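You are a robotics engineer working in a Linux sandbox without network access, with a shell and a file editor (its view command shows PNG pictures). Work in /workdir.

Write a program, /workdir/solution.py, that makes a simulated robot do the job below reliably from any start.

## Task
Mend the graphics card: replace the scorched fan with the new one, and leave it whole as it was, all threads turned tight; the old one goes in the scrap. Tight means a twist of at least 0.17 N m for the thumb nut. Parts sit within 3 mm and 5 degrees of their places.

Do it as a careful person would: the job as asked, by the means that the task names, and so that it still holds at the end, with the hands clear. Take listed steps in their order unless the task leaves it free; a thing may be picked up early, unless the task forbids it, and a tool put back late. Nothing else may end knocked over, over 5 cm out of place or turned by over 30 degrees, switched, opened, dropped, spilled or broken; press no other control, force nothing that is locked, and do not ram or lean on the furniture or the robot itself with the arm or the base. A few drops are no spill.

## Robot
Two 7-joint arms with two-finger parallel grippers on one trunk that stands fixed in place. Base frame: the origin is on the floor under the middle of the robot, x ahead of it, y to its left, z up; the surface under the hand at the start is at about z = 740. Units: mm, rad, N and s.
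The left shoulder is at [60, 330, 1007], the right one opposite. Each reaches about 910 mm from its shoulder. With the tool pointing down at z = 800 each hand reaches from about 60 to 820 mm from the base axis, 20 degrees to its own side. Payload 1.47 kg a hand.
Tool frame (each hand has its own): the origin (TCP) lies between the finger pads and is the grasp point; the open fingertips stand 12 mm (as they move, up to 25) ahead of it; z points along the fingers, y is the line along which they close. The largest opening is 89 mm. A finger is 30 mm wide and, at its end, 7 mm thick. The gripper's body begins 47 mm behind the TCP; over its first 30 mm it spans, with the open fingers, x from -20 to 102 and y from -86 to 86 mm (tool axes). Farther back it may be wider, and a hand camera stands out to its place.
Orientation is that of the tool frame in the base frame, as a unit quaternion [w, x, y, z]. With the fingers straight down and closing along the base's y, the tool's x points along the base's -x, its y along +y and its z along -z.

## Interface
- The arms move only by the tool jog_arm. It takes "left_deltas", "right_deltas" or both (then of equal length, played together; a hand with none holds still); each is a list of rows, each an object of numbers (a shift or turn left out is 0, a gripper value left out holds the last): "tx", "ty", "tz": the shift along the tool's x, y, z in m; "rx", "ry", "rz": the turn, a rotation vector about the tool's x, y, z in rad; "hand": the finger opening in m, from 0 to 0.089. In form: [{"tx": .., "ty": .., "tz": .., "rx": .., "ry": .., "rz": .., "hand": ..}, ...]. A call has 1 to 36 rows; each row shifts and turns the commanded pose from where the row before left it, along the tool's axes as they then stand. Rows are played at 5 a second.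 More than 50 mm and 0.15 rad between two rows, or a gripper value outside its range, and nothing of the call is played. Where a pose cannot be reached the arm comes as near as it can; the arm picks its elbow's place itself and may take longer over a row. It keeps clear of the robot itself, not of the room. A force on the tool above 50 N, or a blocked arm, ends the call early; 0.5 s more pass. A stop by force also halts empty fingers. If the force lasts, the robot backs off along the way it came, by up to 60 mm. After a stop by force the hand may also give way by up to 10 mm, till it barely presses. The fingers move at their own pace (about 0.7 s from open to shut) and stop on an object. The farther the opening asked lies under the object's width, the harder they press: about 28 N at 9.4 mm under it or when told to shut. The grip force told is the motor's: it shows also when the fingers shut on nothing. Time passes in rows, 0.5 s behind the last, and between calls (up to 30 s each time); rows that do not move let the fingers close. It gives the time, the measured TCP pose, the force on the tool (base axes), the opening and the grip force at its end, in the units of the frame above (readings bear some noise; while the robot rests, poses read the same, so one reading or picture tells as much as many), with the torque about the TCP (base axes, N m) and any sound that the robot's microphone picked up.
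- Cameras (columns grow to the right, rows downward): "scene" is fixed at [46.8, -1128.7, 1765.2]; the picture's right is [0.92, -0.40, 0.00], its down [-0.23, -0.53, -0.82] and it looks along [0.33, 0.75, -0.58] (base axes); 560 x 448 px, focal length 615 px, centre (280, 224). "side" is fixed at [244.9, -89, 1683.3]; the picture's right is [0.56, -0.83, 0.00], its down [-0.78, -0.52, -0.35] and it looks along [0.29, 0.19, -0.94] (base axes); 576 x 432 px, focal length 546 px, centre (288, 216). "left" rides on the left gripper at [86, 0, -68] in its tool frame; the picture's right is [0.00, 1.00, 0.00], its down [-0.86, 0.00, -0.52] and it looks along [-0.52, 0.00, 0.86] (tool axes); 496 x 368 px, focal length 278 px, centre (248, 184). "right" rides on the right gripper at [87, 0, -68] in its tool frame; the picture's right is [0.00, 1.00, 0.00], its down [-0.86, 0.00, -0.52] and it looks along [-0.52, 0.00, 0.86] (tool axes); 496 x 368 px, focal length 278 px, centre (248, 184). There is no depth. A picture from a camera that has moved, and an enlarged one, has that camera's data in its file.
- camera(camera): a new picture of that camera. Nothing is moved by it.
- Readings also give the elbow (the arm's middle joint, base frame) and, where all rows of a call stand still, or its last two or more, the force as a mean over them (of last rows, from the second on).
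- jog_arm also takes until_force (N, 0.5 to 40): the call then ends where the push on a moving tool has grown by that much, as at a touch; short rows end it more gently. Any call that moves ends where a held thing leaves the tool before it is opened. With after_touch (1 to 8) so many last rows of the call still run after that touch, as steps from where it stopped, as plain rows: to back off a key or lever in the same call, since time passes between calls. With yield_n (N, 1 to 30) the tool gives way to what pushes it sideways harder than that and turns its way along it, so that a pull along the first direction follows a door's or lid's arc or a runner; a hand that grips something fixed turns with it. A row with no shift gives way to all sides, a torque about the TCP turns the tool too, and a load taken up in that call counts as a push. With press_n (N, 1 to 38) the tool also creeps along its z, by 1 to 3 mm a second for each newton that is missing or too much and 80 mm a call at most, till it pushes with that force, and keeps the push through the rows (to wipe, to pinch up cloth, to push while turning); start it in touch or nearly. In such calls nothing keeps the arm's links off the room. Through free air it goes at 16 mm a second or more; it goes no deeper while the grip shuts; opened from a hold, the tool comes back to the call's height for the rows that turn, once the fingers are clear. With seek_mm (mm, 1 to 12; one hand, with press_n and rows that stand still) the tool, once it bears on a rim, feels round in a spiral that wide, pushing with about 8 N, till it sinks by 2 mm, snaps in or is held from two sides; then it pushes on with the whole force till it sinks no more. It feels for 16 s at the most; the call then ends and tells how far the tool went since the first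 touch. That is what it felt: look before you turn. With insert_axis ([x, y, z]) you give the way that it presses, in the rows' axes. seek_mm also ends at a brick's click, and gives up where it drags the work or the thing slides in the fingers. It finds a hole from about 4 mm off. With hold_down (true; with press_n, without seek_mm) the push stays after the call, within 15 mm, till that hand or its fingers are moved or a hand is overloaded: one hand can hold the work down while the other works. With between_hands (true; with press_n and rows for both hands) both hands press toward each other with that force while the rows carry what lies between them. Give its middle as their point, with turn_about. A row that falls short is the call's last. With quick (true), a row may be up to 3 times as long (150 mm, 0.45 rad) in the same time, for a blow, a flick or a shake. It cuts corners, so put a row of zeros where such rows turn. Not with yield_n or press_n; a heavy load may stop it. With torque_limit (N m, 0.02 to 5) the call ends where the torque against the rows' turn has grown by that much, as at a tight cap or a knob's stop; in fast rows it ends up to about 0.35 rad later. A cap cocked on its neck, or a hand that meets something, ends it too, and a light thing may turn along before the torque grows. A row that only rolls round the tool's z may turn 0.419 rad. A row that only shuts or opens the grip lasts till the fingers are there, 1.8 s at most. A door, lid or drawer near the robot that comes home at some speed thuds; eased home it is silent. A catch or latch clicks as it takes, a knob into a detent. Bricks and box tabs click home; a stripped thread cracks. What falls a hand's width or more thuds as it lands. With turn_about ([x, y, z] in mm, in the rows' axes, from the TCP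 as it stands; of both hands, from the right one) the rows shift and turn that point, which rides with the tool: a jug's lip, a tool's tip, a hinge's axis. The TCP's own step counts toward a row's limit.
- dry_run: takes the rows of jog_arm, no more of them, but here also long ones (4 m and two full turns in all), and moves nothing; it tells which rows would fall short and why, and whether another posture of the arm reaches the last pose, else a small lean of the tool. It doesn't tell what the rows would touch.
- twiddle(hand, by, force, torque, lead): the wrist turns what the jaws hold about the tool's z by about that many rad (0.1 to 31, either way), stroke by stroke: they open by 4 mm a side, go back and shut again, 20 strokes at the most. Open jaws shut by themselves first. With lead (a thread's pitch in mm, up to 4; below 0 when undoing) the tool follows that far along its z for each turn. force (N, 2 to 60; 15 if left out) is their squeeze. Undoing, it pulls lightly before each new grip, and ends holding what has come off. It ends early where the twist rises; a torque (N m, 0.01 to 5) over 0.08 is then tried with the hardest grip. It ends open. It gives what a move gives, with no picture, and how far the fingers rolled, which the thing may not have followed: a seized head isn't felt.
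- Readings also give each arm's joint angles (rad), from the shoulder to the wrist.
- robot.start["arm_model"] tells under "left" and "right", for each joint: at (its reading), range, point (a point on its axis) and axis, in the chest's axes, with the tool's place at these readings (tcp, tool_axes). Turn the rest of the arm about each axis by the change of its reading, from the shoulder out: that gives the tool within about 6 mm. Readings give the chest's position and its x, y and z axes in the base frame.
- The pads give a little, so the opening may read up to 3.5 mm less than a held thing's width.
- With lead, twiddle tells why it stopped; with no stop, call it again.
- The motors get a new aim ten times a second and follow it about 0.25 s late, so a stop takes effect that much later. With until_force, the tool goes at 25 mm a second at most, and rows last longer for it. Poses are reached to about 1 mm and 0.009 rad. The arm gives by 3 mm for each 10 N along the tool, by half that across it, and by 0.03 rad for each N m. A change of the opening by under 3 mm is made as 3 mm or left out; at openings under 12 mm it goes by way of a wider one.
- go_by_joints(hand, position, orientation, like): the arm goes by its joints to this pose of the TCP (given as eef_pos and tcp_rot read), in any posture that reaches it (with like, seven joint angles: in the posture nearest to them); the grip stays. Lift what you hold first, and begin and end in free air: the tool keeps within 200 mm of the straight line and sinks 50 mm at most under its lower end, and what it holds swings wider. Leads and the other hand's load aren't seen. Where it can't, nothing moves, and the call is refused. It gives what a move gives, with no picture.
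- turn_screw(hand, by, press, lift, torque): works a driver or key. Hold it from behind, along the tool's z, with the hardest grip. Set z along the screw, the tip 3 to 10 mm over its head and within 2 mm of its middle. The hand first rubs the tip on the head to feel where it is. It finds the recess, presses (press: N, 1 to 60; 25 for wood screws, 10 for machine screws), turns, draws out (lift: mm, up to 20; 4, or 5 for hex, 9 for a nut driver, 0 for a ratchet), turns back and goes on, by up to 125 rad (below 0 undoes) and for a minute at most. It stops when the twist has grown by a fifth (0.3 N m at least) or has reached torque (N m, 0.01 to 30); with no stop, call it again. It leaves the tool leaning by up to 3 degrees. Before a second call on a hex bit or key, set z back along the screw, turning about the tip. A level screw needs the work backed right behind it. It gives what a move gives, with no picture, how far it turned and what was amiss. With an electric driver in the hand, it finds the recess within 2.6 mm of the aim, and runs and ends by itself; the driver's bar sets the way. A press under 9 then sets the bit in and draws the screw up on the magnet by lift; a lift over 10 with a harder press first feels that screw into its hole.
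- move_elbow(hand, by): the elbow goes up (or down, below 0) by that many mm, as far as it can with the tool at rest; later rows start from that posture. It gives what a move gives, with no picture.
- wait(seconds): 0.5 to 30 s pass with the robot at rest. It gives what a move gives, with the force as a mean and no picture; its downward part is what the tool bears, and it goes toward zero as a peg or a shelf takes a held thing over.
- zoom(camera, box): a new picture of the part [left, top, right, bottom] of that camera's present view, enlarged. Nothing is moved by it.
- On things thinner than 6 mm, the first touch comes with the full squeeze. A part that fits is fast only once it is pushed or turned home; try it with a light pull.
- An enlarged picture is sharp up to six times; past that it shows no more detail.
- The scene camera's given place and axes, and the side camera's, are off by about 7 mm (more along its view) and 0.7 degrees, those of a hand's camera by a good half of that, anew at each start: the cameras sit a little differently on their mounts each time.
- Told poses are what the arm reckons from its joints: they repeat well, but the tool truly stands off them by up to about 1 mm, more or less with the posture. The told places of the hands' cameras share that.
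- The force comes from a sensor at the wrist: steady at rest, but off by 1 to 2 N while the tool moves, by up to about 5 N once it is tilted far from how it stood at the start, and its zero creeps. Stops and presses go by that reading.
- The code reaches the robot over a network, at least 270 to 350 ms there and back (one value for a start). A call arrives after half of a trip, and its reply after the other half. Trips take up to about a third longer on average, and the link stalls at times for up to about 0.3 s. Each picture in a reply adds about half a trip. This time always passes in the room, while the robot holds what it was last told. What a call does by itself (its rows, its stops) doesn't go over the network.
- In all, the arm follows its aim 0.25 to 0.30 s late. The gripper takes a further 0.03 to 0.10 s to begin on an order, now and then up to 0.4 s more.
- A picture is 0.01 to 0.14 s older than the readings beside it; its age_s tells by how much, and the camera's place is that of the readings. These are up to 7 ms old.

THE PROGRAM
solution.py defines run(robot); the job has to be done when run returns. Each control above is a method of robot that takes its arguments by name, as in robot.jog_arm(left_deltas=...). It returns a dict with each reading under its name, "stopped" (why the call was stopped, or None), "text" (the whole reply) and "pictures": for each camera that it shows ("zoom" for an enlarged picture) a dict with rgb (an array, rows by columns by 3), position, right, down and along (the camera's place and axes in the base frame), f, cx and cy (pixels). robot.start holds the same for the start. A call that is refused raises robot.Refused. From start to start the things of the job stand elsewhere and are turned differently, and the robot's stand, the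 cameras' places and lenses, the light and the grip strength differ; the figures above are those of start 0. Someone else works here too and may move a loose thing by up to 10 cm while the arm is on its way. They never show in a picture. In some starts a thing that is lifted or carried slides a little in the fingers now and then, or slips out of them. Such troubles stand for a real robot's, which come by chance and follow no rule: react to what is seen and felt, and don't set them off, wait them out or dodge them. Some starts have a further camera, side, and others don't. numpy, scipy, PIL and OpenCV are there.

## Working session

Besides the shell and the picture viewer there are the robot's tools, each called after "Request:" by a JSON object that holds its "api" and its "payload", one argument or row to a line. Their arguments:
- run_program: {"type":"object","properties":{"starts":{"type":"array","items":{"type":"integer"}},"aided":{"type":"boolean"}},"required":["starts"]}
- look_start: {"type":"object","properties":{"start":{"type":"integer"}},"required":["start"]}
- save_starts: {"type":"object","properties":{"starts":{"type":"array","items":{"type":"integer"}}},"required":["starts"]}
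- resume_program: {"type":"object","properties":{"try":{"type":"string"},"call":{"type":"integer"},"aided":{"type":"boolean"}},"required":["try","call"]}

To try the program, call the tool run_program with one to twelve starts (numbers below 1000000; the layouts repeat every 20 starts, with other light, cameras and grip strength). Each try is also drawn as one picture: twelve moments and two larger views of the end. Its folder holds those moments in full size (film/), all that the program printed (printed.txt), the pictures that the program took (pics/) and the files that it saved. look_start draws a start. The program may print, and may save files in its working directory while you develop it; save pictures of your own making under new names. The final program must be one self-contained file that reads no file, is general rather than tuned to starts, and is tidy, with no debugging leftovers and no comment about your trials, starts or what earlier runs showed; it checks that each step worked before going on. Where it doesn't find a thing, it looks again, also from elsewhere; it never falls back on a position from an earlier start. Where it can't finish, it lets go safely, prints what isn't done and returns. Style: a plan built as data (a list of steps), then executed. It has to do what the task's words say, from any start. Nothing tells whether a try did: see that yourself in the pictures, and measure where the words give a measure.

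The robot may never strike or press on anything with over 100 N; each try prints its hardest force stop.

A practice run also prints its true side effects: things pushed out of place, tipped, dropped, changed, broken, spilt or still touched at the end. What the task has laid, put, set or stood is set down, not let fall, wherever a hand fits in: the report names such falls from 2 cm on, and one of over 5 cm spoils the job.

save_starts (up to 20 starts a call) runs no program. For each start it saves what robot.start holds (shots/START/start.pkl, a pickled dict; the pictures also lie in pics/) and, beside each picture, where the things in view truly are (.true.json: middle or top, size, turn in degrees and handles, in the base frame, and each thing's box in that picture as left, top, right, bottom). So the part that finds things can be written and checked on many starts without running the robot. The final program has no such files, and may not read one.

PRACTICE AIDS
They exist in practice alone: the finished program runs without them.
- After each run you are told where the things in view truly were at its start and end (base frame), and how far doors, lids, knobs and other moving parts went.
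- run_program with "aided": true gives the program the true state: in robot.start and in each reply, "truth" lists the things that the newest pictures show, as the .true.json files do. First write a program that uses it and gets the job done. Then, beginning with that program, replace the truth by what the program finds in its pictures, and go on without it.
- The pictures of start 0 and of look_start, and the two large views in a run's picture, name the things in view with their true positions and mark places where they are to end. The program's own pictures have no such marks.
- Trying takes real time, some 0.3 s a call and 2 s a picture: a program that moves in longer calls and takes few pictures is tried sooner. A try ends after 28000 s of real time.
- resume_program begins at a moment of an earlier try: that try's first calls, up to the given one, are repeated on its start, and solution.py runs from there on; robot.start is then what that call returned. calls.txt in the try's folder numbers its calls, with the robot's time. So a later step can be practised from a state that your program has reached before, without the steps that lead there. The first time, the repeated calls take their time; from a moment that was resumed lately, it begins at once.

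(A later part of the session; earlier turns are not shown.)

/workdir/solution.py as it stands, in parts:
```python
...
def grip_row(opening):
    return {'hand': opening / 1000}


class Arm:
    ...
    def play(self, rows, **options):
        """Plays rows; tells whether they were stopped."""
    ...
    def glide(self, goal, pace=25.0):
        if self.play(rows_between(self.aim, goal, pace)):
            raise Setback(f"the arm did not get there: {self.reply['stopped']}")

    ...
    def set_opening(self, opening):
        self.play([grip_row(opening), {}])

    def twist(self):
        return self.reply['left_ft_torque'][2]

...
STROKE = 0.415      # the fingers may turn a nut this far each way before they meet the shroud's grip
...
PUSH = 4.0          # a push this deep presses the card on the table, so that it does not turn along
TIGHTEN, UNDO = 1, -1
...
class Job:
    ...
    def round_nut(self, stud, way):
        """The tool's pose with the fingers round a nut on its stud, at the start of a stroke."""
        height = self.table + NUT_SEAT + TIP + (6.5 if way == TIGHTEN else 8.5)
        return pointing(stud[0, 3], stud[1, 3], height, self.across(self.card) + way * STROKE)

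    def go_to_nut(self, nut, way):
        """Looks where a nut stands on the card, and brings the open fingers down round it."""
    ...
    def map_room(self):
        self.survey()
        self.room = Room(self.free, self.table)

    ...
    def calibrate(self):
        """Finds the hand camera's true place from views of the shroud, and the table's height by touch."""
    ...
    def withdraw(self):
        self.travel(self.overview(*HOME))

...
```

```bash
cd /workdir && cat dev/p6_job.py
```

```text
# ---------------------------------------------------------------- the job

TABLE = 740.0
HOME, INWARD = (520, 260), (480, -60)
FARTHEST_RIGHT = -200       # the left hand takes nothing from beyond this
OVERVIEWS = [HOME, (620, 140), (490, -10)]
FURTHER_OVERVIEWS = [(600, -130), (400, 100), (410, 330), (640, 330)]
CLOSE_LOOKS = [(-100, 55, 150), (-25, 0, 150), (-100, -55, 150)]
CALIBRATION_VIEWS = [(-0.3, 230, -10), (-1.6, 150, 20), (-0.3, 112, 35), (1.0, 150, 20)]    # heading, height, back
PITCHES = np.arange(0.0, 0.46, 0.05)
STEEPEST = 0.96     # the most the hand can lean over the table
PROBES = [(0, 0), (1, 0), (-1, 0), (0, 1), (0, -1), (1, 1), (-1, -1), (1, -1), (-1, 1),
          (2, 0), (-2, 0), (0, 2), (0, -2)]
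STROKE = 0.415      # the fingers may turn a nut this far each way before they meet the shroud's grip
FREE_STROKES = 42   # so many strokes leave a nut short of the shroud
TIGHT, FIRM = 0.2, 0.24     # N m: the least twist that will do, and the twist to stop at
PUSH = 4.0          # a push this deep presses the card on the table, so that it does not turn along
TIGHTEN, UNDO = 1, -1
FINGER = np.vstack([box_corners((-18, -15, -7, 0, 7, 15, 18), sides, heights)
                    for sides, heights in (((0, 4, 8, 12), (TIP, 16)), ((3, 10, 17), (6, -14)))])
HAND_BODY = np.vstack([box_corners((-25, 40, 105), (-88, -44, 0, 44, 88), (-42,)),
                       box_corners((-60,), (-40, 0, 40), (-110, -150, -190))])


class Part:
    """A part of the card. `place` is 'card', 'table', 'hand', 'tray' or 'lost'."""

    def __init__(self, name, kind, seat, place):
        self.name, self.kind, self.seat, self.place = name, kind, seat, place
        self.at, self.misses, self.tried = None, 0, []


class Job:
    def __init__(self, robot):
        self.arm = Arm(robot)
        self.table, self.mount, self.strictness = TABLE, np.zeros(6), 1.0
        self.chance = np.random.default_rng(0)
        self.wood = self.room = self.free = self.card = self.tray = self.held = self.hold = None
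        self.parts = {part.name: part for part in (
            Part('near nut', NUT, moved(0, -STUD_AT, NUT_SEAT), 'card'),
            Part('far nut', NUT, moved(0, STUD_AT, NUT_SEAT), 'card'),
            Part('shroud', SHROUD, moved(0, 0, SHROUD_SEAT), 'card'),
            Part('old fan', OLD_FAN, None, 'card'),
            Part('new fan', NEW_FAN, None, 'lost'))}

    def on_card(self, name):
        return self.parts[name].place == 'card'

    def seat_of(self, part):
        return self.card @ part.seat

    # ------------------------------------------------------------ moving about

    def rise(self):
        """Goes straight up till the fingertips, and what they hold, are higher than the card."""
        below = TIP + 5
        if self.held:
            underside = apply(self.arm.aim @ self.hold, self.held.kind.edges.points * (1, 1, 0))
            below = max(TIP, self.arm.aim[2, 3] - underside[:, 2].min())
        height = self.table + CARD_TOP + 5 + below
        if self.arm.aim[2, 3] < height - 1:
            self.arm.glide(raised(self.arm.aim, height - self.arm.aim[2, 3]), 10)
        return height

    def travel(self, goal):
        """Goes up, across and down; a nut, which would roll if it fell, is carried slowly."""
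        height = self.rise()
        above = raised(goal, max(0.0, height - goal[2, 3]))
        if self.held and self.held.kind is NUT:
            start, legs = self.arm.aim, 1 + int(apart(self.arm.aim, above) / 90)
            for leg in range(legs):
                self.arm.glide(blend(start, above, (leg + 1) / legs), 14)
                if self.arm.leftmost() > self.room.wall - 80:       # straight moves let the elbow drift
                    LOG('REPOSTURE', round(self.arm.leftmost()), self.room.wall)
                    self.arm.fly(self.arm.aim, floor=height - 3)
        else:
            self.arm.fly(above, floor=height - 3)
        if goal[2, 3] < height - 1:
            self.arm.glide(goal, 10)

    def unease(self, tool):
        """Zero where the hand has room and reach to spare, more where it has not."""
        return max(0.0, 20 - self.room.clearance(tool)) + 2 * max(0.0, 20 - self.arm.spare_reach(tool))

    def solids(self):
        """The pose, outline and height of the table and of each thing on it."""
        yield self.card, disc(np.inf), -1.0
        yield self.card, oblong(208, 106), NUT_SEAT if self.on_card('shroud') else 38.0
        yield self.card, oblong(20, 108), CARD_TOP
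        yield self.tray, without(oblong(130, 130), oblong(112, 112)), 20.0
        for part in self.parts.values():
            if part.place == 'table':
                yield part.at, disc(14) if part.kind is NUT else part.kind.footprint(), 20.0

    def crowding(self, tool, kind):
        """How much of the hand, opened for a part, would be in or right beside other things."""
        finger = FINGER + (0, kind.opening / 2, 0)
        points = apply(tool, np.vstack([finger, finger * (1, -1, 1), HAND_BODY]))
        inside = np.zeros(len(points), bool)
        for pose, outline, height in self.solids():
            u, v, z = apply(np.linalg.inv(pose), points).T
            inside |= outline(u, v) & (z < height)
        return inside[:-len(HAND_BODY)].sum() / 3 + 3 * inside[-len(HAND_BODY):].sum()

    @staticmethod
    def grasp(kind, at, heading, pitch=0.0):
        """The tool's pose for holding a part."""
        behind = np.clip(30 * pitch, -8.0, 8.0)
        z = kind.tips + (15 - abs(behind)) * math.sin(abs(pitch))
        return at @ pointing(0, 0, z, heading - yaw_of(at), pitch) @ moved(behind, 0, -TIP)

    @staticmethod
    def across(at):
        """The heading at which the fingers close along the card or the shroud."""
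        return wrapped(yaw_of(at) + math.pi / 2)

    def outward(self, at):
        """The heading at which the wrist is in the middle of its roll."""
        return math.atan2(at[1, 3] - self.arm.shoulder[1], at[0, 3] - self.arm.shoulder[0]) + 0.1

    def best_heading(self, kind, at, pitch=0.0):
        """The easiest way to turn the hand for a part, and what it costs."""
        away = self.outward(at)
        headings = away + np.arange(-2.0, 1.9, 0.2) if kind.round else [self.across(at)]
        tools = {heading: self.grasp(kind, at, heading, pitch) for heading in headings}
        beside_card = at[2, 3] < self.table + 2
        return min((self.unease(tool) + 4 * abs(heading - away) + 10 * beside_card * self.crowding(tool, kind), heading)
                   for heading, tool in tools.items())[::-1]

    def best_pitch(self, kind, *places):
        """The least lean of the hand with which it gets to a part in all these places."""
        return min(PITCHES, key=lambda pitch: 40 * pitch + sum(self.best_heading(kind, at, pitch)[1] for at in places))

    # ------------------------------------------------------------ looking

    def view(self):
        picture = self.arm.call('camera', camera='left')['pictures']['left']
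        if self.wood is None:
            self.wood = wood_colour(np.asarray(picture['rgb'], np.float32))
        return View(picture, self.arm.at, self.arm.width, self.wood, self.mount)

    def close_view(self, whole, point, size):
        """An enlarged picture of size mm round a point."""
        middle = whole.project(point) + 0.5
        half = whole.f * size / 2 / np.linalg.norm(point - whole.camera()[:3, 3])
        box = [int(round(v)) for v in (*(middle - half), *(middle + half))]
        picture = self.arm.call('zoom', camera='left', box=box)['pictures']['zoom']
        return View(picture, self.arm.at, self.arm.width, self.wood, self.mount)

    def view_from(self, tool, up, back):
        """Looks from above a working pose and a little back from it, so that the camera sees it steeply."""
        heading = yaw_of(tool)
        self.travel(shifted(tool, (-back * math.cos(heading), -back * math.sin(heading), up)))
        if self.held:
            self.check_width(self.held)
        return self.view()

    def overview(self, x, y):
        return pointing(x, y, self.table + 320, 0.0, 0.5)

    def look_at(self, at, offset):
        """A pose for looking at a place; the hand swings round that, or shifts inward, to gain room and reach."""
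        inward = np.array([*(np.mean(OVERVIEWS, axis=0) - at[:2, 3]), 0.0])

        def tool(swing, share):
            return shifted(moved(*at[:2, 3], self.table, (0, swing, 0)) @ pointing(*offset, 0.0, 0.5), share * inward)

        return tool(*min(itertools.product(np.arange(-0.2, 0.55, 0.1), np.arange(0, 1, 0.04)),
                         key=lambda way: self.unease(tool(*way)) + 10 * abs(way[0]) + 30 * way[1]))

    def views_from(self, tools):
        self.rise()
        if self.arm.width > 1:
            self.arm.set_opening(0)
        return [self.view_from(tool, 0, 0) for tool in tools]

    def past_held(self, view):
        """The view without what the held part covers."""
        top = self.held.kind.edges.points * (1.03, 1.03, 1)
        view.hide(apply(self.arm.at @ self.hold, np.vstack([top, top * (1, 1, 0)])))
        return view

    def spot_card(self, views):
        look, height = (SHROUD_LOOK, SHROUD_SEAT) if self.on_card('shroud') else (BARE_CARD_LOOK, 0.0)
        last = level(*np.mean(OVERVIEWS, axis=0), 0.0, -math.pi / 2) if self.card is None else self.card
        at, score = match(look, views, self.table + height, -distance_from(last) / 1500, yaw_of(last))
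        LOG('spot card', np.round(at[:2, 3]), round(math.degrees(yaw_of(at))), round(score, 2))
        if score < 0.6:
            return False
        self.card = raised(at, -height)
        if self.parts['old fan'].seat is None:
            brown = from_above(views, self.table + FAN_SEAT + 10)['brown'].sum(0)
            scorched = max((-FAN_AT, FAN_AT), key=lambda x: brown[cells_of(disc(34, x), self.card)].mean())
            self.parts['old fan'].seat = self.parts['new fan'].seat = moved(scorched, 0, FAN_SEAT)
        return True

    def spot_tray(self, views):
        at, score = match(TRAY_LOOK, views, self.table)
        LOG('spot tray', np.round(at[:2, 3]), round(math.degrees(yaw_of(at))), round(score, 2))
        if score > 0.6:
            self.tray = at
        return score > 0.6

    def survey(self):
        """Looks over the table for the card, the tray and bare wood; from more places if one is missing."""
        views = []
        for places in (OVERVIEWS, FURTHER_OVERVIEWS):
            views += self.views_from([self.overview(*place) for place in places])
            if self.spot_card(views) and self.spot_tray(views):
                covered = [self.free & cells_of(part.kind.footprint(25), part.at)
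                           for part in self.parts.values() if part.place == 'table']
                self.free = np.any([bare_wood(views, self.table)] + covered, axis=0)
                return
        raise Setback('the card or the tray is nowhere to be seen')

    def look_alikes(self, part):
        """The corners of each thing that could be taken for a part."""
        if part.kind is NEW_FAN:
            yield apply(self.card @ level(0, 0, 0, math.pi) @ part.seat, rings(18, 9, 21))
        for other in self.parts.values() if part.kind is NUT else ():
            if other is not part and other.place in ('card', 'table'):
                at = other.at if other.place == 'table' else self.seat_of(other)
                if other.kind is NUT:
                    yield apply(at, rings(14, 0, 17))
                elif other.kind is SHROUD:
                    yield apply(at, box_corners((-8, 8), (-22, 22), (20, 37)))

    def views_for(self, part, tools):
        """Views without the things that could be taken for a part."""
        views = self.views_from(tools)
        for view, thing in itertools.product(views, self.look_alikes(part)):
            view.hide(thing)
        return views

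    def floor_under(self, at):
        """The height of the shroud, the tray's floor or the table, whichever a nut seen there lies on."""
        if at[2, 3] > self.table + 24:
            return self.table + NUT_SEAT
        return self.table + TRAY_FLOOR * (abs(between(self.tray, at)[0][:2]).max() < 60)

    def within_card(self, point):
        u, v, z = apply(np.linalg.inv(self.card), point)
        return (oblong(200, 98)(u, v) and z < 38) or (oblong(24, 52)(u, v) and z < CARD_TOP)

    def inspect(self, part, near):
        """Looks closely from three sides how a part lies near a place; gives its pose, if it is there."""
        kind = part.kind
        for _ in range(2):
            views = self.views_for(part, [self.look_at(near, offset) for offset in CLOSE_LOOKS])
            bias = -2.0 * self.room.off_table - distance_from(near) / 500
            guesses = [match(kind.look, views, self.table + z, bias, yaw_of(near)) for z in (0, 16, 32, 48)]
            guess, score = max(guesses, key=lambda found: found[1])
            LOG('inspect guess', part.name, np.round(guess[:3, 3]), round(score, 2), round(apart(guess, near)))
            if score < 0.55 or apart(guess, near) < max(kind.size) / 2:
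                break
            near = guess
        if kind is NUT:
            at, strength = nut_in_space(views, guess, self.table, self.floor_under(guess))
            LOG('inspect', part.name, np.round(guess[:3, 3]), np.round(apply(at, NUT_MIDDLE), 1), round(math.degrees(tilt_of(at)), 1), round(strength), round(max(g[1] for g in guesses), 2))
            return at if strength > 110 and not self.within_card(apply(at, NUT_MIDDLE)) else None
        at, score = match_in_space(kind.look, views, guess, self.table)
        flat = fit(kind.close_edges, views, guesses[0][0], kind.freedom(FLAT), 6)
        top = level(*apply(at, (0, 0, kind.look.height)), yaw_of(at))
        leaning = [top @ moved(turn=(tilt * math.cos(way), tilt * math.sin(way), 0)) @ moved(z=-kind.look.height)
                   for tilt in ((0.25, 0.6) if kind.round else ()) for way in np.arange(0, 6.2, 0.785)]
        askew = best_fit(kind.close_edges, views, [at, upright(at), guess] + leaning, kind.freedom(LOOSE), 6)
        LOG('inspect', part.name, np.round(guess[:3, 3]), np.round(at[:3, 3], 1), round(math.degrees(tilt_of(at)), 1), round(score, 2), 'flat', round(flat.support, 2), flat.count, 'askew', np.round(askew.pose[:3, 3], 1), round(math.degrees(tilt_of(askew.pose)), 1), round(askew.support, 2), askew.count)
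        found = flat if flat.count > 0.9 * askew.count else askew
        return found.pose if score > 0.4 and score * found.support > 0.12 else None

    def find(self, part):
        """Looks for a part where it was last, then wherever the table shows something like it."""
        views, ruled_out = [], self.room.off_table | (GRID[..., 1] < FARTHEST_RIGHT)
        last = level(*np.mean(OVERVIEWS, axis=0), 0.0) if part.at is None else part.at
        far = np.maximum(0.0, distance_from(last) - 200) / 600
        for places in ([] if part.at is None else [None]) + [OVERVIEWS, FURTHER_OVERVIEWS, [], []]:
< truncated lines 277-579 >
...self.arm.reply['left_finger_force'])
        self.arm.play([{'tz': 0.002}] + (back if pull > 1.4 else []))
        return pull > 1.4

    def take_from_stud(self, nut, stud):
        self.held, nut.place = nut, 'hand'
        self.hold = np.linalg.inv(self.arm.at) @ raised(stud, THREAD_TOP - NUT_SEAT)
        self.lift_off(13, 'card')

    def put_on_stud(self, nut):
        self.put_on_card(nut)
        stud = level(*nut.at[:2, 3], self.table + NUT_SEAT)
        self.arm.glide(self.round_nut(stud, TIGHTEN), 4)
        return stud

    def spin_on(self, nut, stud):
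        """Turns a nut till the thread takes it, and on till it is nearly down."""
        for done in (7, 14, 21):
            self.spin(TIGHTEN, 6, 0.6)
            if self.on_thread(nut, TIGHTEN):
                self.spin(TIGHTEN, FREE_STROKES - done, 0.6)
                return
            self.arm.play(self.stroke(TIGHTEN)[1])
        self.arm.set_opening(0)
        self.take_from_stud(nut, stud)
        raise Setback(f'the {nut.name} does not take the thread')

    def turn_tight(self, nut, stud):
        """One stroke in small steps, reading the twist after each; tells whether it rose to TIGHT."""
        self.arm.set_opening(30)
        self.arm.glide(self.round_nut(stud, TIGHTEN), 4)
        idle = self.arm.twist()
        self.arm.play([grip_row(0), {}, {'tz': PUSH / 1000}])
        self.check_width(nut)
        twists, most = [0.0, 0.0], 0.0
        while len(twists) < 20 and most < FIRM:
            self.arm.play([{'rz': STROKE / 9}])
            twists.append(self.arm.twist() - idle)
            most = max(most, np.mean(twists[-3:]))
        LOG('twists', np.round(twists[2:], 2), self.arm.reply['left_wrist_force'], self.arm.width)
        self.arm.play([grip_row(30), {'tz': -PUSH / 1000}, {}])
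        return most >= TIGHT

    def run_down(self, nut):
        """Turns a nut on, watching the twist; tells whether a dozen strokes made it tight."""
        stud = self.go_to_nut(nut, TIGHTEN)
        forth, back = self.stroke(TIGHTEN, PUSH)
        for _ in range(12):
            stopped = self.arm.play(forth, torque_limit=0.1)
            self.check_width(nut)
            if not stopped:
                self.arm.play(back)
            elif self.turn_tight(nut, stud):
                LOG('ran down', _)
                return True
            else:
                self.arm.glide(self.round_nut(stud, TIGHTEN), 4)
        return False

    # ------------------------------------------------------------ the steps

    def get_ready(self):
        start = pose_in(self.arm.reply, 'right')
        rows = rows_between(start, shifted(start, np.array([380, -330, self.table + 310]) - start[:3, 3]), 40)
        if self.arm.call('jog_arm', right_deltas=rows)['stopped']:
            raise Setback('the right arm was stopped')
        self.arm.set_opening(0)
        # The shoulder changes its posture with the hand well inward, where the elbow stays clear of the wall.
        self.arm.swing(self.overview(*INWARD), 1 if self.arm.joints[1] > 0 else -1)
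        self.arm.swing(self.overview(*INWARD))

    def map_room(self):
        self.survey()
        self.room = Room(self.free, self.table)

    def draw_card_nearer(self):
        """Slides the card by the shroud's grip, if the hand has too little reach or room at its nuts."""
        def unease(card):
            return max(self.unease(pointing(*apply(card, (0, y, CARD_TOP + TIP)), self.across(card) + swing))
                       for y in (-STUD_AT, STUD_AT) for swing in (-STROKE, STROKE))

        def cost(shift):
            halfway, there = (cells_of(oblong(226, 124), shifted(self.card, share * shift)) for share in (0.5, 1))
            blocked = (halfway | there) & ~self.free & ~cells_of(oblong(260, 160), self.card)
            return np.linalg.norm(shift) + 5 * unease(shifted(self.card, shift)) + blocked.sum()

        LOG('card unease', round(unease(self.card), 1))
        if unease(self.card) < 12:
            return
        shift = min((length * np.array([math.cos(angle), math.sin(angle), 0.0])
                     for length in range(10, 160, 10) for angle in np.arange(1.6, 4.7, 0.3)), key=cost)
        shroud = self.parts['shroud']
        pitch = min(0.35, self.best_pitch(SHROUD, self.seat_of(shroud)))
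        self.rise()
        self.arm.set_opening(48)
        view = self.view_from(self.grasp(SHROUD, self.seat_of(shroud), self.across(self.card), pitch), 120, 10)
        if not self.spot_card([view]):
            raise Setback('the card is not where it was')
        tool = self.grasp(SHROUD, raised(self.seat_of(shroud), 2), self.across(self.card), pitch)
        self.reach_down(tool, shroud.name)
        self.arm.set_opening(0)
        self.check_width(shroud)
        LOG('drag', np.round(shift), pitch)
        self.arm.feel(shifted(tool, shift), 4, 12)
        self.card = shifted(self.card, (*(self.arm.aim - tool)[:2, 3], 0.0))
        self.arm.set_opening(SHROUD.opening)
        if unease(self.card) > 36:
            raise Setback('the card is out of reach')

    def calibrate(self):
        """Finds the hand camera's true place from views of the shroud, and the table's height by touch."""
        views = self.views_from([pointing(*self.card[:2, 3], self.table + height, heading) @ moved(-back)
                                 for heading, height, back in CALIBRATION_VIEWS])
        if not self.spot_card(views):
            raise Setback('the card is not where it was')
        for touched in (False, True):
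            found = fit(self.card_edges(), views, self.card, FLAT, 12, (5, 5, 8, 3, 3, 3))
            LOG('calib', np.round(found.mount, 2), np.round(found.pose[:3, 3], 2), round(found.support, 2))
            if found.support < 0.55:
                raise Setback('the views of the card do not agree')
            self.card = found.pose
            if not touched:
                higher = self.touch_top(self.card)
                if abs(higher) > 8:
                    raise Setback("the fingertips missed the shroud's grip")
                self.card, self.table = raised(self.card, higher), self.table + higher
        self.mount = found.mount

    def take_off_nut(self, name):
        nut = self.parts[name]
        if nut.place != 'card':
            return
        self.draw_card_nearer()
        for_shroud = cells_of(SHROUD.footprint(6), self.free_spot(SHROUD, self.card))
        stud = self.go_to_nut(nut, UNDO)
        self.spin(UNDO, 2, PUSH)
        if self.on_thread(nut, UNDO):
            self.spin(UNDO, 47)
            for _ in range(8):
                if not self.on_thread(nut, UNDO):
                    break
                self.spin(UNDO, 2)
            else:
                raise Setback(f'the {name} does not come loose')
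        self.take_from_stud(nut, stud)
        self.park(for_shroud)

    def take_off_shroud(self):
        shroud = self.parts['shroud']
        if shroud.place != 'card':
            return
        self.draw_card_nearer()
        self.rise()
        self.arm.set_opening(SHROUD.opening)
        self.measure_card(self.view_from(self.grasp(SHROUD, self.seat_of(shroud), self.across(self.card)), 60, 20))
        self.take(shroud, self.seat_of(shroud), self.grasp(SHROUD, self.seat_of(shroud), self.across(self.card)))
        self.lift_off(36, 'card')
        self.park()

    def take_off_fan(self, fan, bound_for):
        pitch = self.best_pitch(fan.kind, self.seat_of(fan), bound_for)
        heading = self.best_heading(fan.kind, self.seat_of(fan), pitch)[0]
        self.rise()
        self.arm.set_opening(fan.kind.opening)
        over_middle = self.grasp(fan.kind, raised(self.card, FAN_SEAT), self.across(self.card), pitch)
        self.measure_card(self.view_from(over_middle, 70, 20))
        tool = self.grasp(fan.kind, self.seat_of(fan), heading, pitch)
        self.travel(raised(tool, 36))
        self.take(fan, self.seat_of(fan), tool)
        self.lift_off(14, 'card')

    def look_into_tray(self):
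        """Tells whether the scorched fan lies in the tray."""
        views = self.views_from([self.look_at(self.tray, (-70, 0, 170))])
        if not self.spot_tray(views):
            raise Setback('the tray is not where it was')
        at, score = match(SCRAPPED_FAN_LOOK, views, self.table + TRAY_FLOOR)
        LOG('fan in tray', np.round(between(self.tray, at)[0]), round(score, 2))
        return score > 0.5 and abs(between(self.tray, at)[0][:2]).max() < 20

    def scrap_old_fan(self):
        fan = self.parts['old fan']
        if fan.place != 'tray':
            self.look_into_tray()
            (self.take_off_fan if fan.place == 'card' else self.pick_up)(fan, self.tray)
            self.set_down(self.tool_for(raised(self.tray, TRAY_FLOOR)), 'tray')
        if not self.look_into_tray():
            fan.place = 'lost'
            raise Setback('the scorched fan does not lie in the tray')

    def fit_part(self, name):
        part = self.parts[name]
        if part.place != 'card':
            self.put_on_card(part)
        if not self.lies_in_seat(part):
            part.place = 'lost'
            raise Setback(f'the {name} does not lie in its place')

    def refit_nut(self, name):
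        nut = self.parts[name]
        self.draw_card_nearer()
        if nut.place != 'card':
            self.spin_on(nut, self.put_on_stud(nut))
        if not any(self.run_down(nut) for _ in range(5)):
            raise Setback(f'the {name} does not get tight')
        stud = self.go_to_nut(nut, TIGHTEN)
        if not self.turn_tight(nut, stud):
            raise Setback(f'the {name} does not stay tight')
        if abs(self.touch_top(stud)) > 1.5:
            raise Setback(f'the {name} is not down on the shroud')

    def withdraw(self):
        self.travel(self.overview(*HOME))

    # ------------------------------------------------------------ when something went wrong

    def empty_hand(self):
        self.arm.play([{}])
        if self.held and not self.grips(self.held):
            part, self.held = self.held, None
            part.at, part.place = upright(self.arm.at @ self.hold), 'lost'
        if self.held:
            self.park()
        else:
            self.arm.set_opening(min(self.arm.width + 6, 89))
        self.rise()

    def ways_to_take(self, part):
        """Tool poses for taking a part that lies askew, each with what speaks against it."""
        kind, at = part.kind, part.at
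        if kind is not NUT:
            for heading in np.arange(0, math.tau, 0.3) if kind.round else [self.across(at)]:
                for pitch in (0.0, 0.2, 0.4) if kind.round else (0.0, 0.2, 0.4, -0.2, -0.4):
                    tool = self.grasp(kind, at, heading, pitch)
                    yield 20 * (math.pi - tilt_of(tool)) + (10 if kind.round else 45) * abs(pitch), tool
            return
        middle, floor = apply(at, NUT_MIDDLE), self.floor_under(at)
        sunk = middle[2] < floor + 4.3      # into a fan's opening
        for heading in math.atan2(at[1, 2], at[0, 2]) + np.arange(48) * math.tau / 48:
            for pitch, aside in [(0.0, 2), (0.0, 9), (0.0, -9)] + ([] if sunk else [(-0.26, 2), (0.35, -4)]):
                tool = pointing(*middle, heading, pitch) @ moved(aside, 0, 5 - TIP)
                tool = raised(tool, max(0.0, floor + 1 - apply(tool, [(15, 0, TIP), (-15, 0, TIP)])[:, 2].min()))
                yield 55 * self.righting(np.linalg.inv(tool) @ at)[0] + abs(aside - 2) + 20 * abs(pitch), tool

    def take_up(self, part):
        """Takes a part that lies askew, or on something, and lays it on the table. No two tries are alike."""
        def cost(way):
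            drawback, tool = way
            roll = abs(wrapped(yaw_of(tool) - self.outward(tool)))
            out_of_reach = max(0.0, 5 - self.arm.spare_reach(raised(tool, 70)))
            failures = sum(abs(wrapped(yaw_of(tool) - heading, math.pi)) < 0.5 for heading in part.tried)
            return (drawback + self.unease(tool) + 10 * self.crowding(tool, part.kind) + 20 * out_of_reach
                    + roll + 300 * max(0.0, roll - 2.2) + 60 * failures + self.chance.uniform(0, 8))

        ways = [(drawback, tool) for drawback, tool in self.ways_to_take(part)
                if min(self.room.clearance(tool @ moved(z=-back)) for back in (0, 45)) > 0]
        if not ways:
            raise Setback(f'there is no room for the hand at the {part.name}')
        tool = min(ways, key=cost)[1]
        LOG('take up', np.round(tool[:3, 3]), np.round(np.degrees([yaw_of(tool), math.pi - tilt_of(tool)])), round(self.unease(tool)), round(self.crowding(tool, part.kind), 1))
        part.tried.append(yaw_of(tool))
        self.arm.set_opening(part.kind.opening + 6)
        self.travel(tool @ moved(z=-45))
        if self.arm.feel(tool, 3, 3):
            self.arm.glide(self.arm.aim @ moved(z=-1))
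        self.close_on(part, part.at)
        self.lift_off(30, 'lost')
        part.tried.clear()
        self.park()

    def hemmed_in(self, part):
        tool = self.grasp(part.kind, part.at, self.best_heading(part.kind, part.at)[0])
        return part.kind is NUT and self.crowding(tool, NUT) > 0

    def set_right(self, part):
        """Finds a lost part, and lays it on the table till it is seen to lie flat there, or in its place."""
        for relaid in range(6):
            part.place = 'lost'
            at = part.at = self.find(part)
            if tilt_of(at) < 0.05 and abs(at[2, 3] - self.table) < 2 and (relaid or not self.hemmed_in(part)):
                part.place = 'table'
                return
            if part.kind is OLD_FAN and tilt_of(at) < 0.08 and abs(between(self.tray, at)[0]).max() < 20:
                part.place = 'tray'
                return
            if part.kind is NUT and tilt_of(at) < 0.2 and apart(self.seat_of(part), at) < 5:
                part.place = 'card'
                return
            near_seat = part.name in ('new fan', 'shroud') and np.linalg.norm(between(self.seat_of(part), at)[0]) < 8
            if near_seat and self.lies_in_seat(part):
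                return
            part.place = 'lost'
            self.take_up(part)
        raise Setback(f'the {part.name} does not come to lie flat')

    def find_lost_parts(self):
        for part in self.parts.values():
            if part.place == 'lost' and self.room:
                self.set_right(part)

    def recover(self):
        """Empties the hand, sets right what fell or was moved, and looks over the table again."""
        self.empty_hand()
        self.find_lost_parts()
        self.survey()

    def give_up(self):
        """Lays what is held on the table, or else on what is under it, and takes the hand away."""
        try:
            self.empty_hand()
        except Setback:
            if self.held:
                self.arm.feel(raised(self.arm.aim, self.table + TIP - self.arm.aim[2, 3]), 3)
                self.let_go('lost')
        self.withdraw()
```

View /workdir/runs/059_start594/film.png

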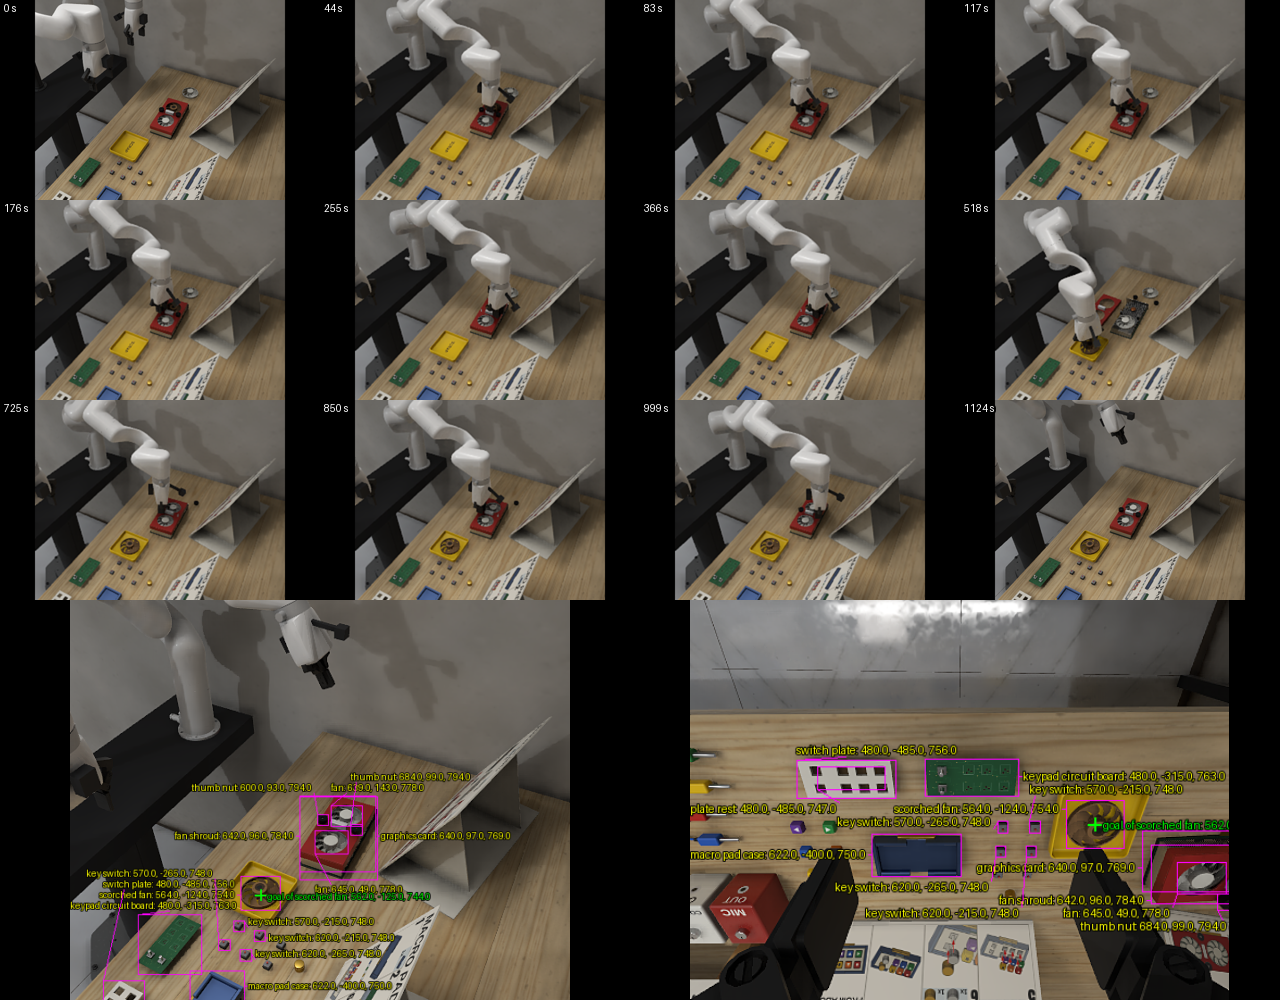

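```bash
cd /workdir && tail -45 runs/059_start594/calls.txt | cut -c1-220; echo; cat dev/audit.py | head -60
```

```text
379 1062.5 s jog_arm
380 1063.6 s jog_arm
381 1064.7 s jog_arm
382 1065.8 s jog_arm
383 1066.9 s jog_arm
384 1068.1 s jog_arm
385 1069.2 s jog_arm
386 1070.3 s jog_arm
387 1071.4 s jog_arm
388 1072.5 s jog_arm
389 1073.6 s jog_arm
390 1075.7 s jog_arm
391 1077.0 s jog_arm
392 1078.3 s jog_arm
393 1079.9 s go_by_joints
394 1080.2 s camera
395 1082.2 s jog_arm
396 1084.5 s jog_arm
397 1085.8 s jog_arm
398 1086.9 s jog_arm
399 1088.6 s jog_arm
400 1089.7 s jog_arm
401 1090.8 s jog_arm
402 1092.0 s jog_arm
403 1093.1 s jog_arm
404 1094.2 s jog_arm
405 1095.3 s jog_arm
406 1096.5 s jog_arm
407 1097.5 s jog_arm
408 1098.6 s jog_arm
409 1099.8 s jog_arm
410 1100.9 s jog_arm
411 1102.0 s jog_arm
412 1103.1 s jog_arm
413 1104.2 s jog_arm
414 1105.3 s jog_arm
415 1107.7 s jog_arm
416 1109.0 s jog_arm
417 1110.4 s go_by_joints
418 1112.1 s jog_arm
419 1116.7 s jog_arm
420 1118.0 s jog_arm
421 1120.2 s go_by_joints
422 1120.6 s camera
423 1123.7 s go_by_joints

import re,glob,sys,collections
import numpy as np
D=collections.defaultdict(list)
for pat in sys.argv[1:]:
  for d in sorted(glob.glob(f'/workdir/runs/{pat}*')):
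    try: L=open(d+'/log.txt').read().splitlines()
    except: continue
    step=''; tag=d.split('/')[-1].replace('_start',':')
    for l in L:
        m=re.match(r'\s+\[(\d+) \d+s\] (.*)',l)
        if not m: continue
        n,t=m.groups(); w=t.split(); at=f'{tag}@{n}'
        if w[0]=='STEP': step=t[5:]; continue
        bare='fan' in step or 'shroud back' in step
        st={'put the scorched fan in the scrap':'old','fit the new fan':'new','put the shroud back':'shr'}.get(step,'')
        if w[0]=='measure':
            what=t[8:t.index('[')].strip().replace('near ','').replace('far ','')
            z=float(t[t.index('[')+1:t.index(']')].split()[2])
            D[f'measure {what} {st if what=="card" else "table" if z<745 else "seat"}'].append((float(w[-2]),int(w[-1]),at))
        elif t.startswith('in hand') and 'level' in t: D['hand '+w[3 if w[2] in('near','far','new') else 2]].append((float(w[-2]),int(w[-1]),at))
        elif t.startswith('spot card'): D['spot card '+('bare' if st else '')].append((float(w[-1]),0,at))
        elif t.startswith('spot tray'): D['spot tray'].append((float(w[-1]),0,at))
        elif t.startswith('calib'): D['calib'].append((float(w[-1]),0,at))
        elif t.startswith('fan in tray') and float(w[-1])>0.3: D['fan in tray'].append((float(w[-1]),0,at))
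        elif t.startswith('find new') and step=='find the new fan': D['find new'].append((float(w[-1]),0,at))
        elif t.startswith('inspect new fan') and step=='find the new fan':
            m=re.search(r'([\d.]+) flat ([\d.]+) (\d+)',t); D['inspect score'].append((float(m[1]),0,at)); D['inspect flat'].append((float(m[2]),0,at))
for k,v in sorted(D.items()):
    v.sort(); a=np.array([x[0] for x in v])
    print(f'{k:30s} n={len(v):3d} med={np.median(a):.2f} p5={np.percentile(a,5):.2f} low:', ' '.join(f'{x[0]}/{x[1]}({x[2]})' for x in v[:4]))
```

```bash
cd /workdir && for d in runs/057_*; do echo "== $d"; grep -A1 -E "twists" $d/printed.txt | cut -c1-170 | grep -E "twists" | tail -6; done | head -100
```

```text
== runs/057_start201
== runs/057_start212
== runs/057_start213
== runs/057_start214
== runs/057_start215
== runs/057_start216
== runs/057_start217
== runs/057_start218
== runs/057_start219
== runs/057_start221
== runs/057_start232
== runs/057_start241
```

```bash
cd /workdir && grep -n "def round_nut" -A62 solution.py | head -120; sed -n '/^# -* the plan/,$p' solution.py; grep -n "def twist" -A8 solution.py; ls runs/057_start201
```

```text
1207:    def round_nut(self, stud, way):
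1208-        """The tool's pose with the fingers round a nut on its stud, at the start of a stroke."""
1209-        height = self.table + NUT_SEAT + TIP + (6.5 if way == TIGHTEN else 8.5)
1210-        return pointing(stud[0, 3], stud[1, 3], height, self.across(self.card) + way * STROKE)
1211-
1212-    def go_to_nut(self, nut, way):
1213-        """Looks where a nut stands on the card, and brings the open fingers down round it."""
1214-        self.rise()
1215-        self.arm.set_opening(30)
1216-        view = self.view_from(self.grasp(NUT, self.seat_of(nut), self.across(self.card)), 35, 38)
1217-        self.measure_card(view)
1218-        stud = self.measure_part(nut, view, self.seat_of(nut), 4)
1219-        self.reach_down(self.round_nut(stud, way), nut.name)
1220-        return stud
1221-
1222-    @staticmethod
1223-    def stroke(way, push=0.0):
1224-        """Rows that grip the nut, push by that many mm and turn it, and rows that let go and turn back."""
1225-        down, up = ([{'tz': push / 1000}], [{'tz': -push / 1000}]) if push else ([], [])
1226-        return ([grip_row(0)] + down + [{'rz': way * STROKE}] * 2 + [{}],
1227-                [grip_row(30)] + up + [{'rz': -way * STROKE}] * 2 + [{}])
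1228-
1229-    def spin(self, way, strokes, push=0.0):
1230-        forth, back = self.stroke(way, push)
1231-        at_once = 36 // len(forth + back)
1232-        for done in range(0, strokes, at_once):
1233-            if self.arm.play((forth + back) * min(at_once, strokes - done)):
1234-                raise Setback('the fingers were stopped at the nut')
1235-
1236-    def on_thread(self, nut, way):
1237-        """Makes one stroke and pulls lightly; if the thread does not hold the nut, the fingers keep it."""
1238-        forth, back = self.stroke(way)
1239-        self.arm.play(forth + [{}] * 3)
1240-        self.check_width(nut)
1241-        self.arm.play([{}] * 3)
1242-        before = self.arm.lift_force()
1243-        self.arm.play([{'tz': -0.002}, {}, {}, {}, {}])
1244-        pull = before - self.arm.lift_force()
1245-        self.arm.play([{'tz': 0.002}] + (back if pull > 1.4 else []))
1246-        return pull > 1.4
1247-
1248-    def take_from_stud(self, nut, stud):
1249-        self.held, nut.place = nut, 'hand'
1250-        self.hold = np.linalg.inv(self.arm.at) @ raised(stud, THREAD_TOP - NUT_SEAT)
1251-        self.lift_off(13, 'card')
1252-
1253-    def put_on_stud(self, nut):
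1254-        self.put_on_card(nut)
1255-        stud = level(*nut.at[:2, 3], self.table + NUT_SEAT)
1256-        self.arm.glide(self.round_nut(stud, TIGHTEN), 4)
1257-        return stud
1258-
1259-    def spin_on(self, nut, stud):
1260-        """Turns a nut till the thread takes it, and on till it is nearly down."""
1261-        for done in (7, 14, 21):
1262-            self.spin(TIGHTEN, 6, 0.6)
1263-            if self.on_thread(nut, TIGHTEN):
1264-                self.spin(TIGHTEN, FREE_STROKES - done, 0.6)
1265-                return
1266-            self.arm.play(self.stroke(TIGHTEN)[1])
1267-        self.arm.set_opening(0)
1268-        self.take_from_stud(nut, stud)
1269-        raise Setback(f'the {nut.name} does not take the thread')
# ---------------------------------------------------------------- the plan

Step = namedtuple('Step', 'what action arguments', defaults=((),))
PLAN = [
    Step('move the idle arm out of the way', Job.get_ready),
    Step('look over the table', Job.map_room),
    Step('bring the card within reach', Job.draw_card_nearer),
    Step('find where the hand camera sits', Job.calibrate),
    Step('map the table', Job.map_room),
    Step('find the new fan', Job.find_lost_parts),
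    Step('take off the near thumb nut', Job.take_off_nut, ('near nut',)),
    Step('take off the far thumb nut', Job.take_off_nut, ('far nut',)),
    Step('take off the shroud', Job.take_off_shroud),
    Step('put the scorched fan in the scrap', Job.scrap_old_fan),
    Step('fit the new fan', Job.fit_part, ('new fan',)),
    Step('put the shroud back', Job.fit_part, ('shroud',)),
    Step('screw the near thumb nut tight', Job.refit_nut, ('near nut',)),
    Step('screw the far thumb nut tight', Job.refit_nut, ('far nut',)),
    Step('see that the scorched fan still lies in the scrap', Job.scrap_old_fan),
    Step('take the hand away', Job.withdraw),
]
ATTEMPTS = 8
SETBACKS = (Setback, ValueError, cv2.error)     # the last two come of a picture that the fits cannot use


def carry_out(job, step):
    """Tries a step till it works; tells whether it did."""
    for attempt in range(ATTEMPTS):
        job.strictness = min(1.0, 1.1 - 0.06 * attempt)     # late attempts make do with fainter edges
        try:
            if attempt:
                job.recover()
            step.action(job, *step.arguments)
            return True
        except SETBACKS as setback:
            print(f'While trying to {step.what}: {setback}.')
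    return False


def run(robot):
    job = Job(robot)
    for index, step in enumerate(PLAN):
        if not carry_out(job, step):
            try:
                job.give_up()
            except SETBACKS as setback:
                print(f'While letting go: {setback}.')
            print('Not done: ' + '; '.join(left.what for left in PLAN[index:]) + '.')
            return
    print('Done: the new fan is in, both nuts are tight and the scorched fan is in the scrap.')
676:    def twist(self):
677-        return self.reply['left_ft_torque'][2]
678-
679-    def lift_force(self):
680-        return self.reply.get('left_mean force', self.reply['left_wrist_force'])[2]
681-
682-
683-# ---------------------------------------------------------------- the job
684-
calls.txt
dump.bin
film
film.png
log.txt
pics
printed.txt
solution.py
```

```bash
cd /workdir && for d in runs/057_start21[2-5]; do echo "== $d"; grep -E "twists" -A1 $d/log.txt | cut -c1-200 | grep -v "^--" | grep -v -E "measure|ran down|touch" ; done; tail -2 runs/059_start678/calls.txt runs/059_start757/calls.txt
```

```text
== runs/057_start212
   [237 723s] twists [0.07 0.11 0.13 0.11 0.15 0.19 0.16 0.24 0.22 0.26] [-1.4, -0.9, 7.7] 22.3
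238 725.1 jog_arm 3 {} p=[526.2, 143.1, 816.3] h=-3.1 w=29.5 f=[0.3, 0.5, 0.5] house=269  
   [259 750s] twists [ 0.14  0.12  0.11  0.07  0.07  0.03  0.02 -0.07  0.06  0.23  0.33  0.31] [0.2, -0.4, 4.5] 22.3
260 752.4 jog_arm 3 {} p=[526.1, 143.3, 816.4] h=-8.5 w=29.5 f=[0.3, 0.4, 0.4] house=271  
   [333 972s] twists [0.11 0.08 0.13 0.1  0.11 0.15 0.2  0.2  0.16 0.23 0.12 0.3  0.34] [0.5, -1.1, 4.4] 22.3
334 974.4 jog_arm 3 {} p=[611.0, 143.3, 816.6] h=-10.9 w=29.5 f=[0.4, 0.2, 0.0] house=286  
   [346 990s] twists [0.25 0.25 0.22] [0.1, 0.9, 5.0] 23.9
347 992.2 jog_arm 3 {} p=[610.6, 143.1, 816.9] h=15.4 w=30.1 f=[1.0, 0.6, -0.3] house=267  
== runs/057_start213
   [266 756s] twists [0.03 0.09 0.08 0.1  0.1  0.15 0.16 0.18 0.14 0.27 0.29 0.23] [-3.8, 1.3, 10.2] 22.3
267 758.0 jog_arm 3 {} p=[503.9, 136.6, 816.5] h=-24.7 w=29.5 f=[0.2, -0.2, 0.8] house=267  
   [289 784s] twists [ 0.18  0.18  0.17  0.13  0.1   0.06  0.07  0.04  0.   -0.06  0.15  0.3
  0.35] [0.6, -1.0, 4.2] 22.3
   [363 1004s] twists [0.07 0.05 0.11 0.09 0.13 0.11 0.18 0.16 0.16 0.21 0.22 0.27 0.3 ] [-2.7, 0.3, 7.8] 23.2
364 1006.0 jog_arm 3 {} p=[583.9, 112.0, 817.1] h=-27.5 w=30.0 f=[0.1, -0.1, 0.8] house=276  
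   [386 1034s] twists [ 0.17  0.16  0.16  0.11  0.08  0.05  0.01 -0.04 -0.04  0.1   0.23  0.29
  0.33] [0.0, -0.4, 5.5] 22.3
== runs/057_start214
   [255 752s] twists [0.11 0.07 0.12 0.08 0.12 0.13 0.16 0.19 0.19 0.18 0.28 0.25 0.28] [-2.1, 0.4, 4.1] 22.4
256 754.7 jog_arm 3 {} p=[597.6, 94.3, 815.1] h=-7.3 w=29.6 f=[-0.1, 0.0, -0.2] house=269  
   [280 784s] twists [ 0.21  0.21  0.19  0.17  0.13  0.16  0.13  0.11  0.04  0.01 -0.03  0.11
  0.23  0.34  0.38] [1.2, -0.3, 3.0] 22.4
   [351 1002s] twists [0.1  0.08 0.11 0.08 0.12 0.18 0.14 0.2  0.22 0.23 0.3 ] [-2.9, 1.0, 5.2] 22.4
352 1004.2 jog_arm 3 {} p=[681.1, 99.9, 815.9] h=-1.8 w=29.6 f=[0.1, 0.1, -0.3] house=297  
   [374 1031s] twists [ 0.16  0.15  0.15  0.12  0.11  0.07  0.05  0.01 -0.04  0.1   0.22  0.27
  0.36] [0.1, -0.3, 4.0] 22.4
== runs/057_start215
   [267 755s] twists [0.08 0.12 0.12 0.13 0.17 0.19 0.18 0.23 0.25 0.27] [-4.0, -0.8, 9.2] 22.4
268 757.1 jog_arm 3 {} p=[518.4, 204.7, 817.2] h=-0.5 w=29.6 f=[-0.4, -0.1, 0.1] house=283  
   [290 782s] twists [ 0.16  0.12  0.02  0.06  0.03  0.03  0.   -0.06  0.1   0.18  0.24  0.23
  0.31] [1.3, -0.4, 3.3] 22.4
   [364 1002s] twists [-0.05  0.03  0.1   0.01  0.13  0.17  0.12  0.2   0.2   0.21  0.32] [-1.8, 0.8, 7.2] 22.4
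365 1003.6 jog_arm 3 {} p=[601.3, 207.7, 816.6] h=-3.3 w=29.6 f=[-0.3, 0.5, 0.0] house=298  
   [387 1029s] twists [ 0.19  0.16  0.15  0.15  0.11  0.03  0.04  0.01 -0.06  0.01  0.23  0.22
  0.3 ] [-0.3, -0.3, 4.1] 22.4tail: option used in invalid context -- 2
```

```bash
cd /workdir && grep -n "^class Arm" -A50 solution.py | head -90; cat dev/build.py; for s in 678 757; do tail -n 1 runs/059_start$s/calls.txt; done
```

```text
553:class Arm:
554-    """The left arm. `aim` is the pose it was told, from which rows count; `at` is the pose it reads."""
555-    ELBOW_LEAN = 0.45       # the elbow is kept leaning in, away from the wall
556-    NEAREST = 215.0         # how near the wrist can come to the shoulder and to the chest
557-    POSTURES = {1: (1.4, 0.45, -1.0, 2.2, 0.4, 0.8, 0.0), -1: (-1.0, -0.5, 1.0, 2.2, 0.4, 0.8, 0.0)}
558-
559-    def __init__(self, robot):
560-        self.robot = robot
561-        self.model = {key: np.array(value) for key, value in robot.start['arm_model']['left'].items()}
562-        self.chest = np.array(robot.start['chest position'], float)
563-        points = self.model['point']
564-        self.shoulder = points[0] + self.chest
565-        tool_axis = self.model['tool_axes'][2]
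566-        self.hand_length = float((self.model['tcp'] - points[5]) @ tool_axis)
567-        self.reach = (np.linalg.norm(points[3] - points[1]) + np.linalg.norm(points[5] - points[3])
568-                      + np.linalg.norm(np.cross(points[6] - points[5], tool_axis)))
569-        self.note(robot.start)
570-        self.aim = self.at
571-
572-    def note(self, reply):
573-        self.reply = reply
574-        self.at = pose_in(reply, 'left')
575-        self.width = reply['left_grip_width']
576-        self.joints = np.array(reply['left_joint angles'])
577-
578-    def call(self, control, **arguments):
579-        try:
580-            reply = getattr(self.robot, control)(**arguments)
581-        except self.robot.Refused as refusal:
582-            raise Setback(f'{control} was refused: {refusal}') from refusal
583-        if 'left_eef_pos' in reply:
584-            self.note(reply)
585-        return reply
586-
587-    def spare_reach(self, tool):
588-        wrist = apply(tool, (0, 0, -self.hand_length))
589-        stretch = np.linalg.norm(wrist - self.shoulder)
590-        return float(min(self.reach - stretch, stretch - self.NEAREST, wrist[0] - self.chest[0] - self.NEAREST))
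591-
592-    def forward(self, joints):
593-        """The tool's pose and the elbow's axis at these joint angles."""
594-        chain, axes = moved(*self.chest), []
595-        for point, axis, change in zip(self.model['point'], self.model['axis'], joints - self.model['at']):
596-            axes.append(chain[:3, :3] @ axis)
597-            joint = moved(turn=axis * change)
598-            joint[:3, 3] = point - joint[:3, :3] @ point
599-            chain = chain @ joint
600-        tool = moved(*self.model['tcp'])
601-        tool[:3, :3] = self.model['tool_axes'].T
602-        return chain @ tool, axes[3]
603-
import sys,re,zlib,pickle,base64
parts=['p1_head.py','p2_shapes.py','p3_view.py','p4_map.py','p5_arm.py','p6_job.py','p7_plan.py']
def source(): return ''.join(open('/workdir/dev/'+f).read() for f in parts)
if __name__=='__main__':
    s=source()
    if sys.argv[1:2]==['final']:
        s=''.join(l for l in s.splitlines(True) if not l.strip().startswith('LOG('))
    else:
        s+=open('/workdir/dev/dbg.py').read()
        if sys.argv[1:2]==['gym']:
            s+=f"SEED = {sys.argv[2]}\nWEIGHT = {sys.argv[3] if len(sys.argv)>3 else '{}'}\n"+open('/workdir/dev/gym.py').read()
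        elif sys.argv[1:2]==['gym2']:
            s+=f"SEED = {sys.argv[2]}\nPART = {sys.argv[3]!r}\nCOUNT = {sys.argv[4]}\n"+open('/workdir/dev/gym2.py').read()
        elif len(sys.argv)>2:   # resume: run folder, call number
            st=pickle.loads(zlib.decompress(open(f'/workdir/runs/{sys.argv[1]}/dump.bin','rb').read()))['states']
            n=int(sys.argv[2]); i,blob=st[n]
            s+=f'''
import zlib, base64
_D = pickle.loads(zlib.decompress(base64.b64decode({base64.b64encode(zlib.compress(blob))!r})))
_STATE['n'] = {n}
del PLAN[:{i}]
{"del PLAN[%s:]"%sys.argv[3] if len(sys.argv)>3 else ""}
def _jres(self, robot):
    _jlog(self, robot)
    for k, v in _D.items():
        if k == 'parts':
            for n, p in v.items(): self.parts[n].__dict__.update(p)
        elif k == 'room':
            self.room = v and Room.__new__(Room)
            if v: self.room.__dict__.update(v)
        elif k == 'aim': self.arm.aim = v
        else: setattr(self, k, v)
Job.__init__ = _jres
'''
    open('/workdir/solution.py','w').write(s)
    compile(s,'solution.py','exec')
    print('built',len(s.splitlines()),'lines')
385 1054.1 s go_by_joints
376 1038.8 s go_by_joints
```

```bash
cd /workdir && cat > dev/probe_tail.py <<'EOF'


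def run(robot):
    job = Job(robot)
    job.map_room(); job.calibrate(); job.map_room()
    arm = job.arm
    for name in ('near nut', 'far nut'):
        nut = job.parts[name]
        stud = job.go_to_nut(nut, WAY)
        for k in range(STROKES):
            arm.set_opening(30)
            arm.glide(job.round_nut(stud, WAY), 4)
            idle = arm.twist()
            arm.play([grip_row(0), {}, {'tz': PUSH / 1000}])
            tw = []
            while len(tw) < 18 and (WAY == UNDO or len(tw) < 3 or np.mean(tw[-3:]) < 0.19):
                arm.play([{'rz': WAY * STROKE / 9}])
                tw.append(arm.twist() - idle)
            print(name, k, ' '.join(f'{t:.2f}' for t in tw))
            arm.play([grip_row(30), {'tz': -PUSH / 1000}, {}])
    job.withdraw()
EOF
(cat dev/bak6/solution.py dev/probe_tail.py; printf 'WAY, STROKES = TIGHTEN, 4\n') > solution.py && python3 -c "compile(open('solution.py').read(),'s','exec')" && echo ok
```

```text
ok
```

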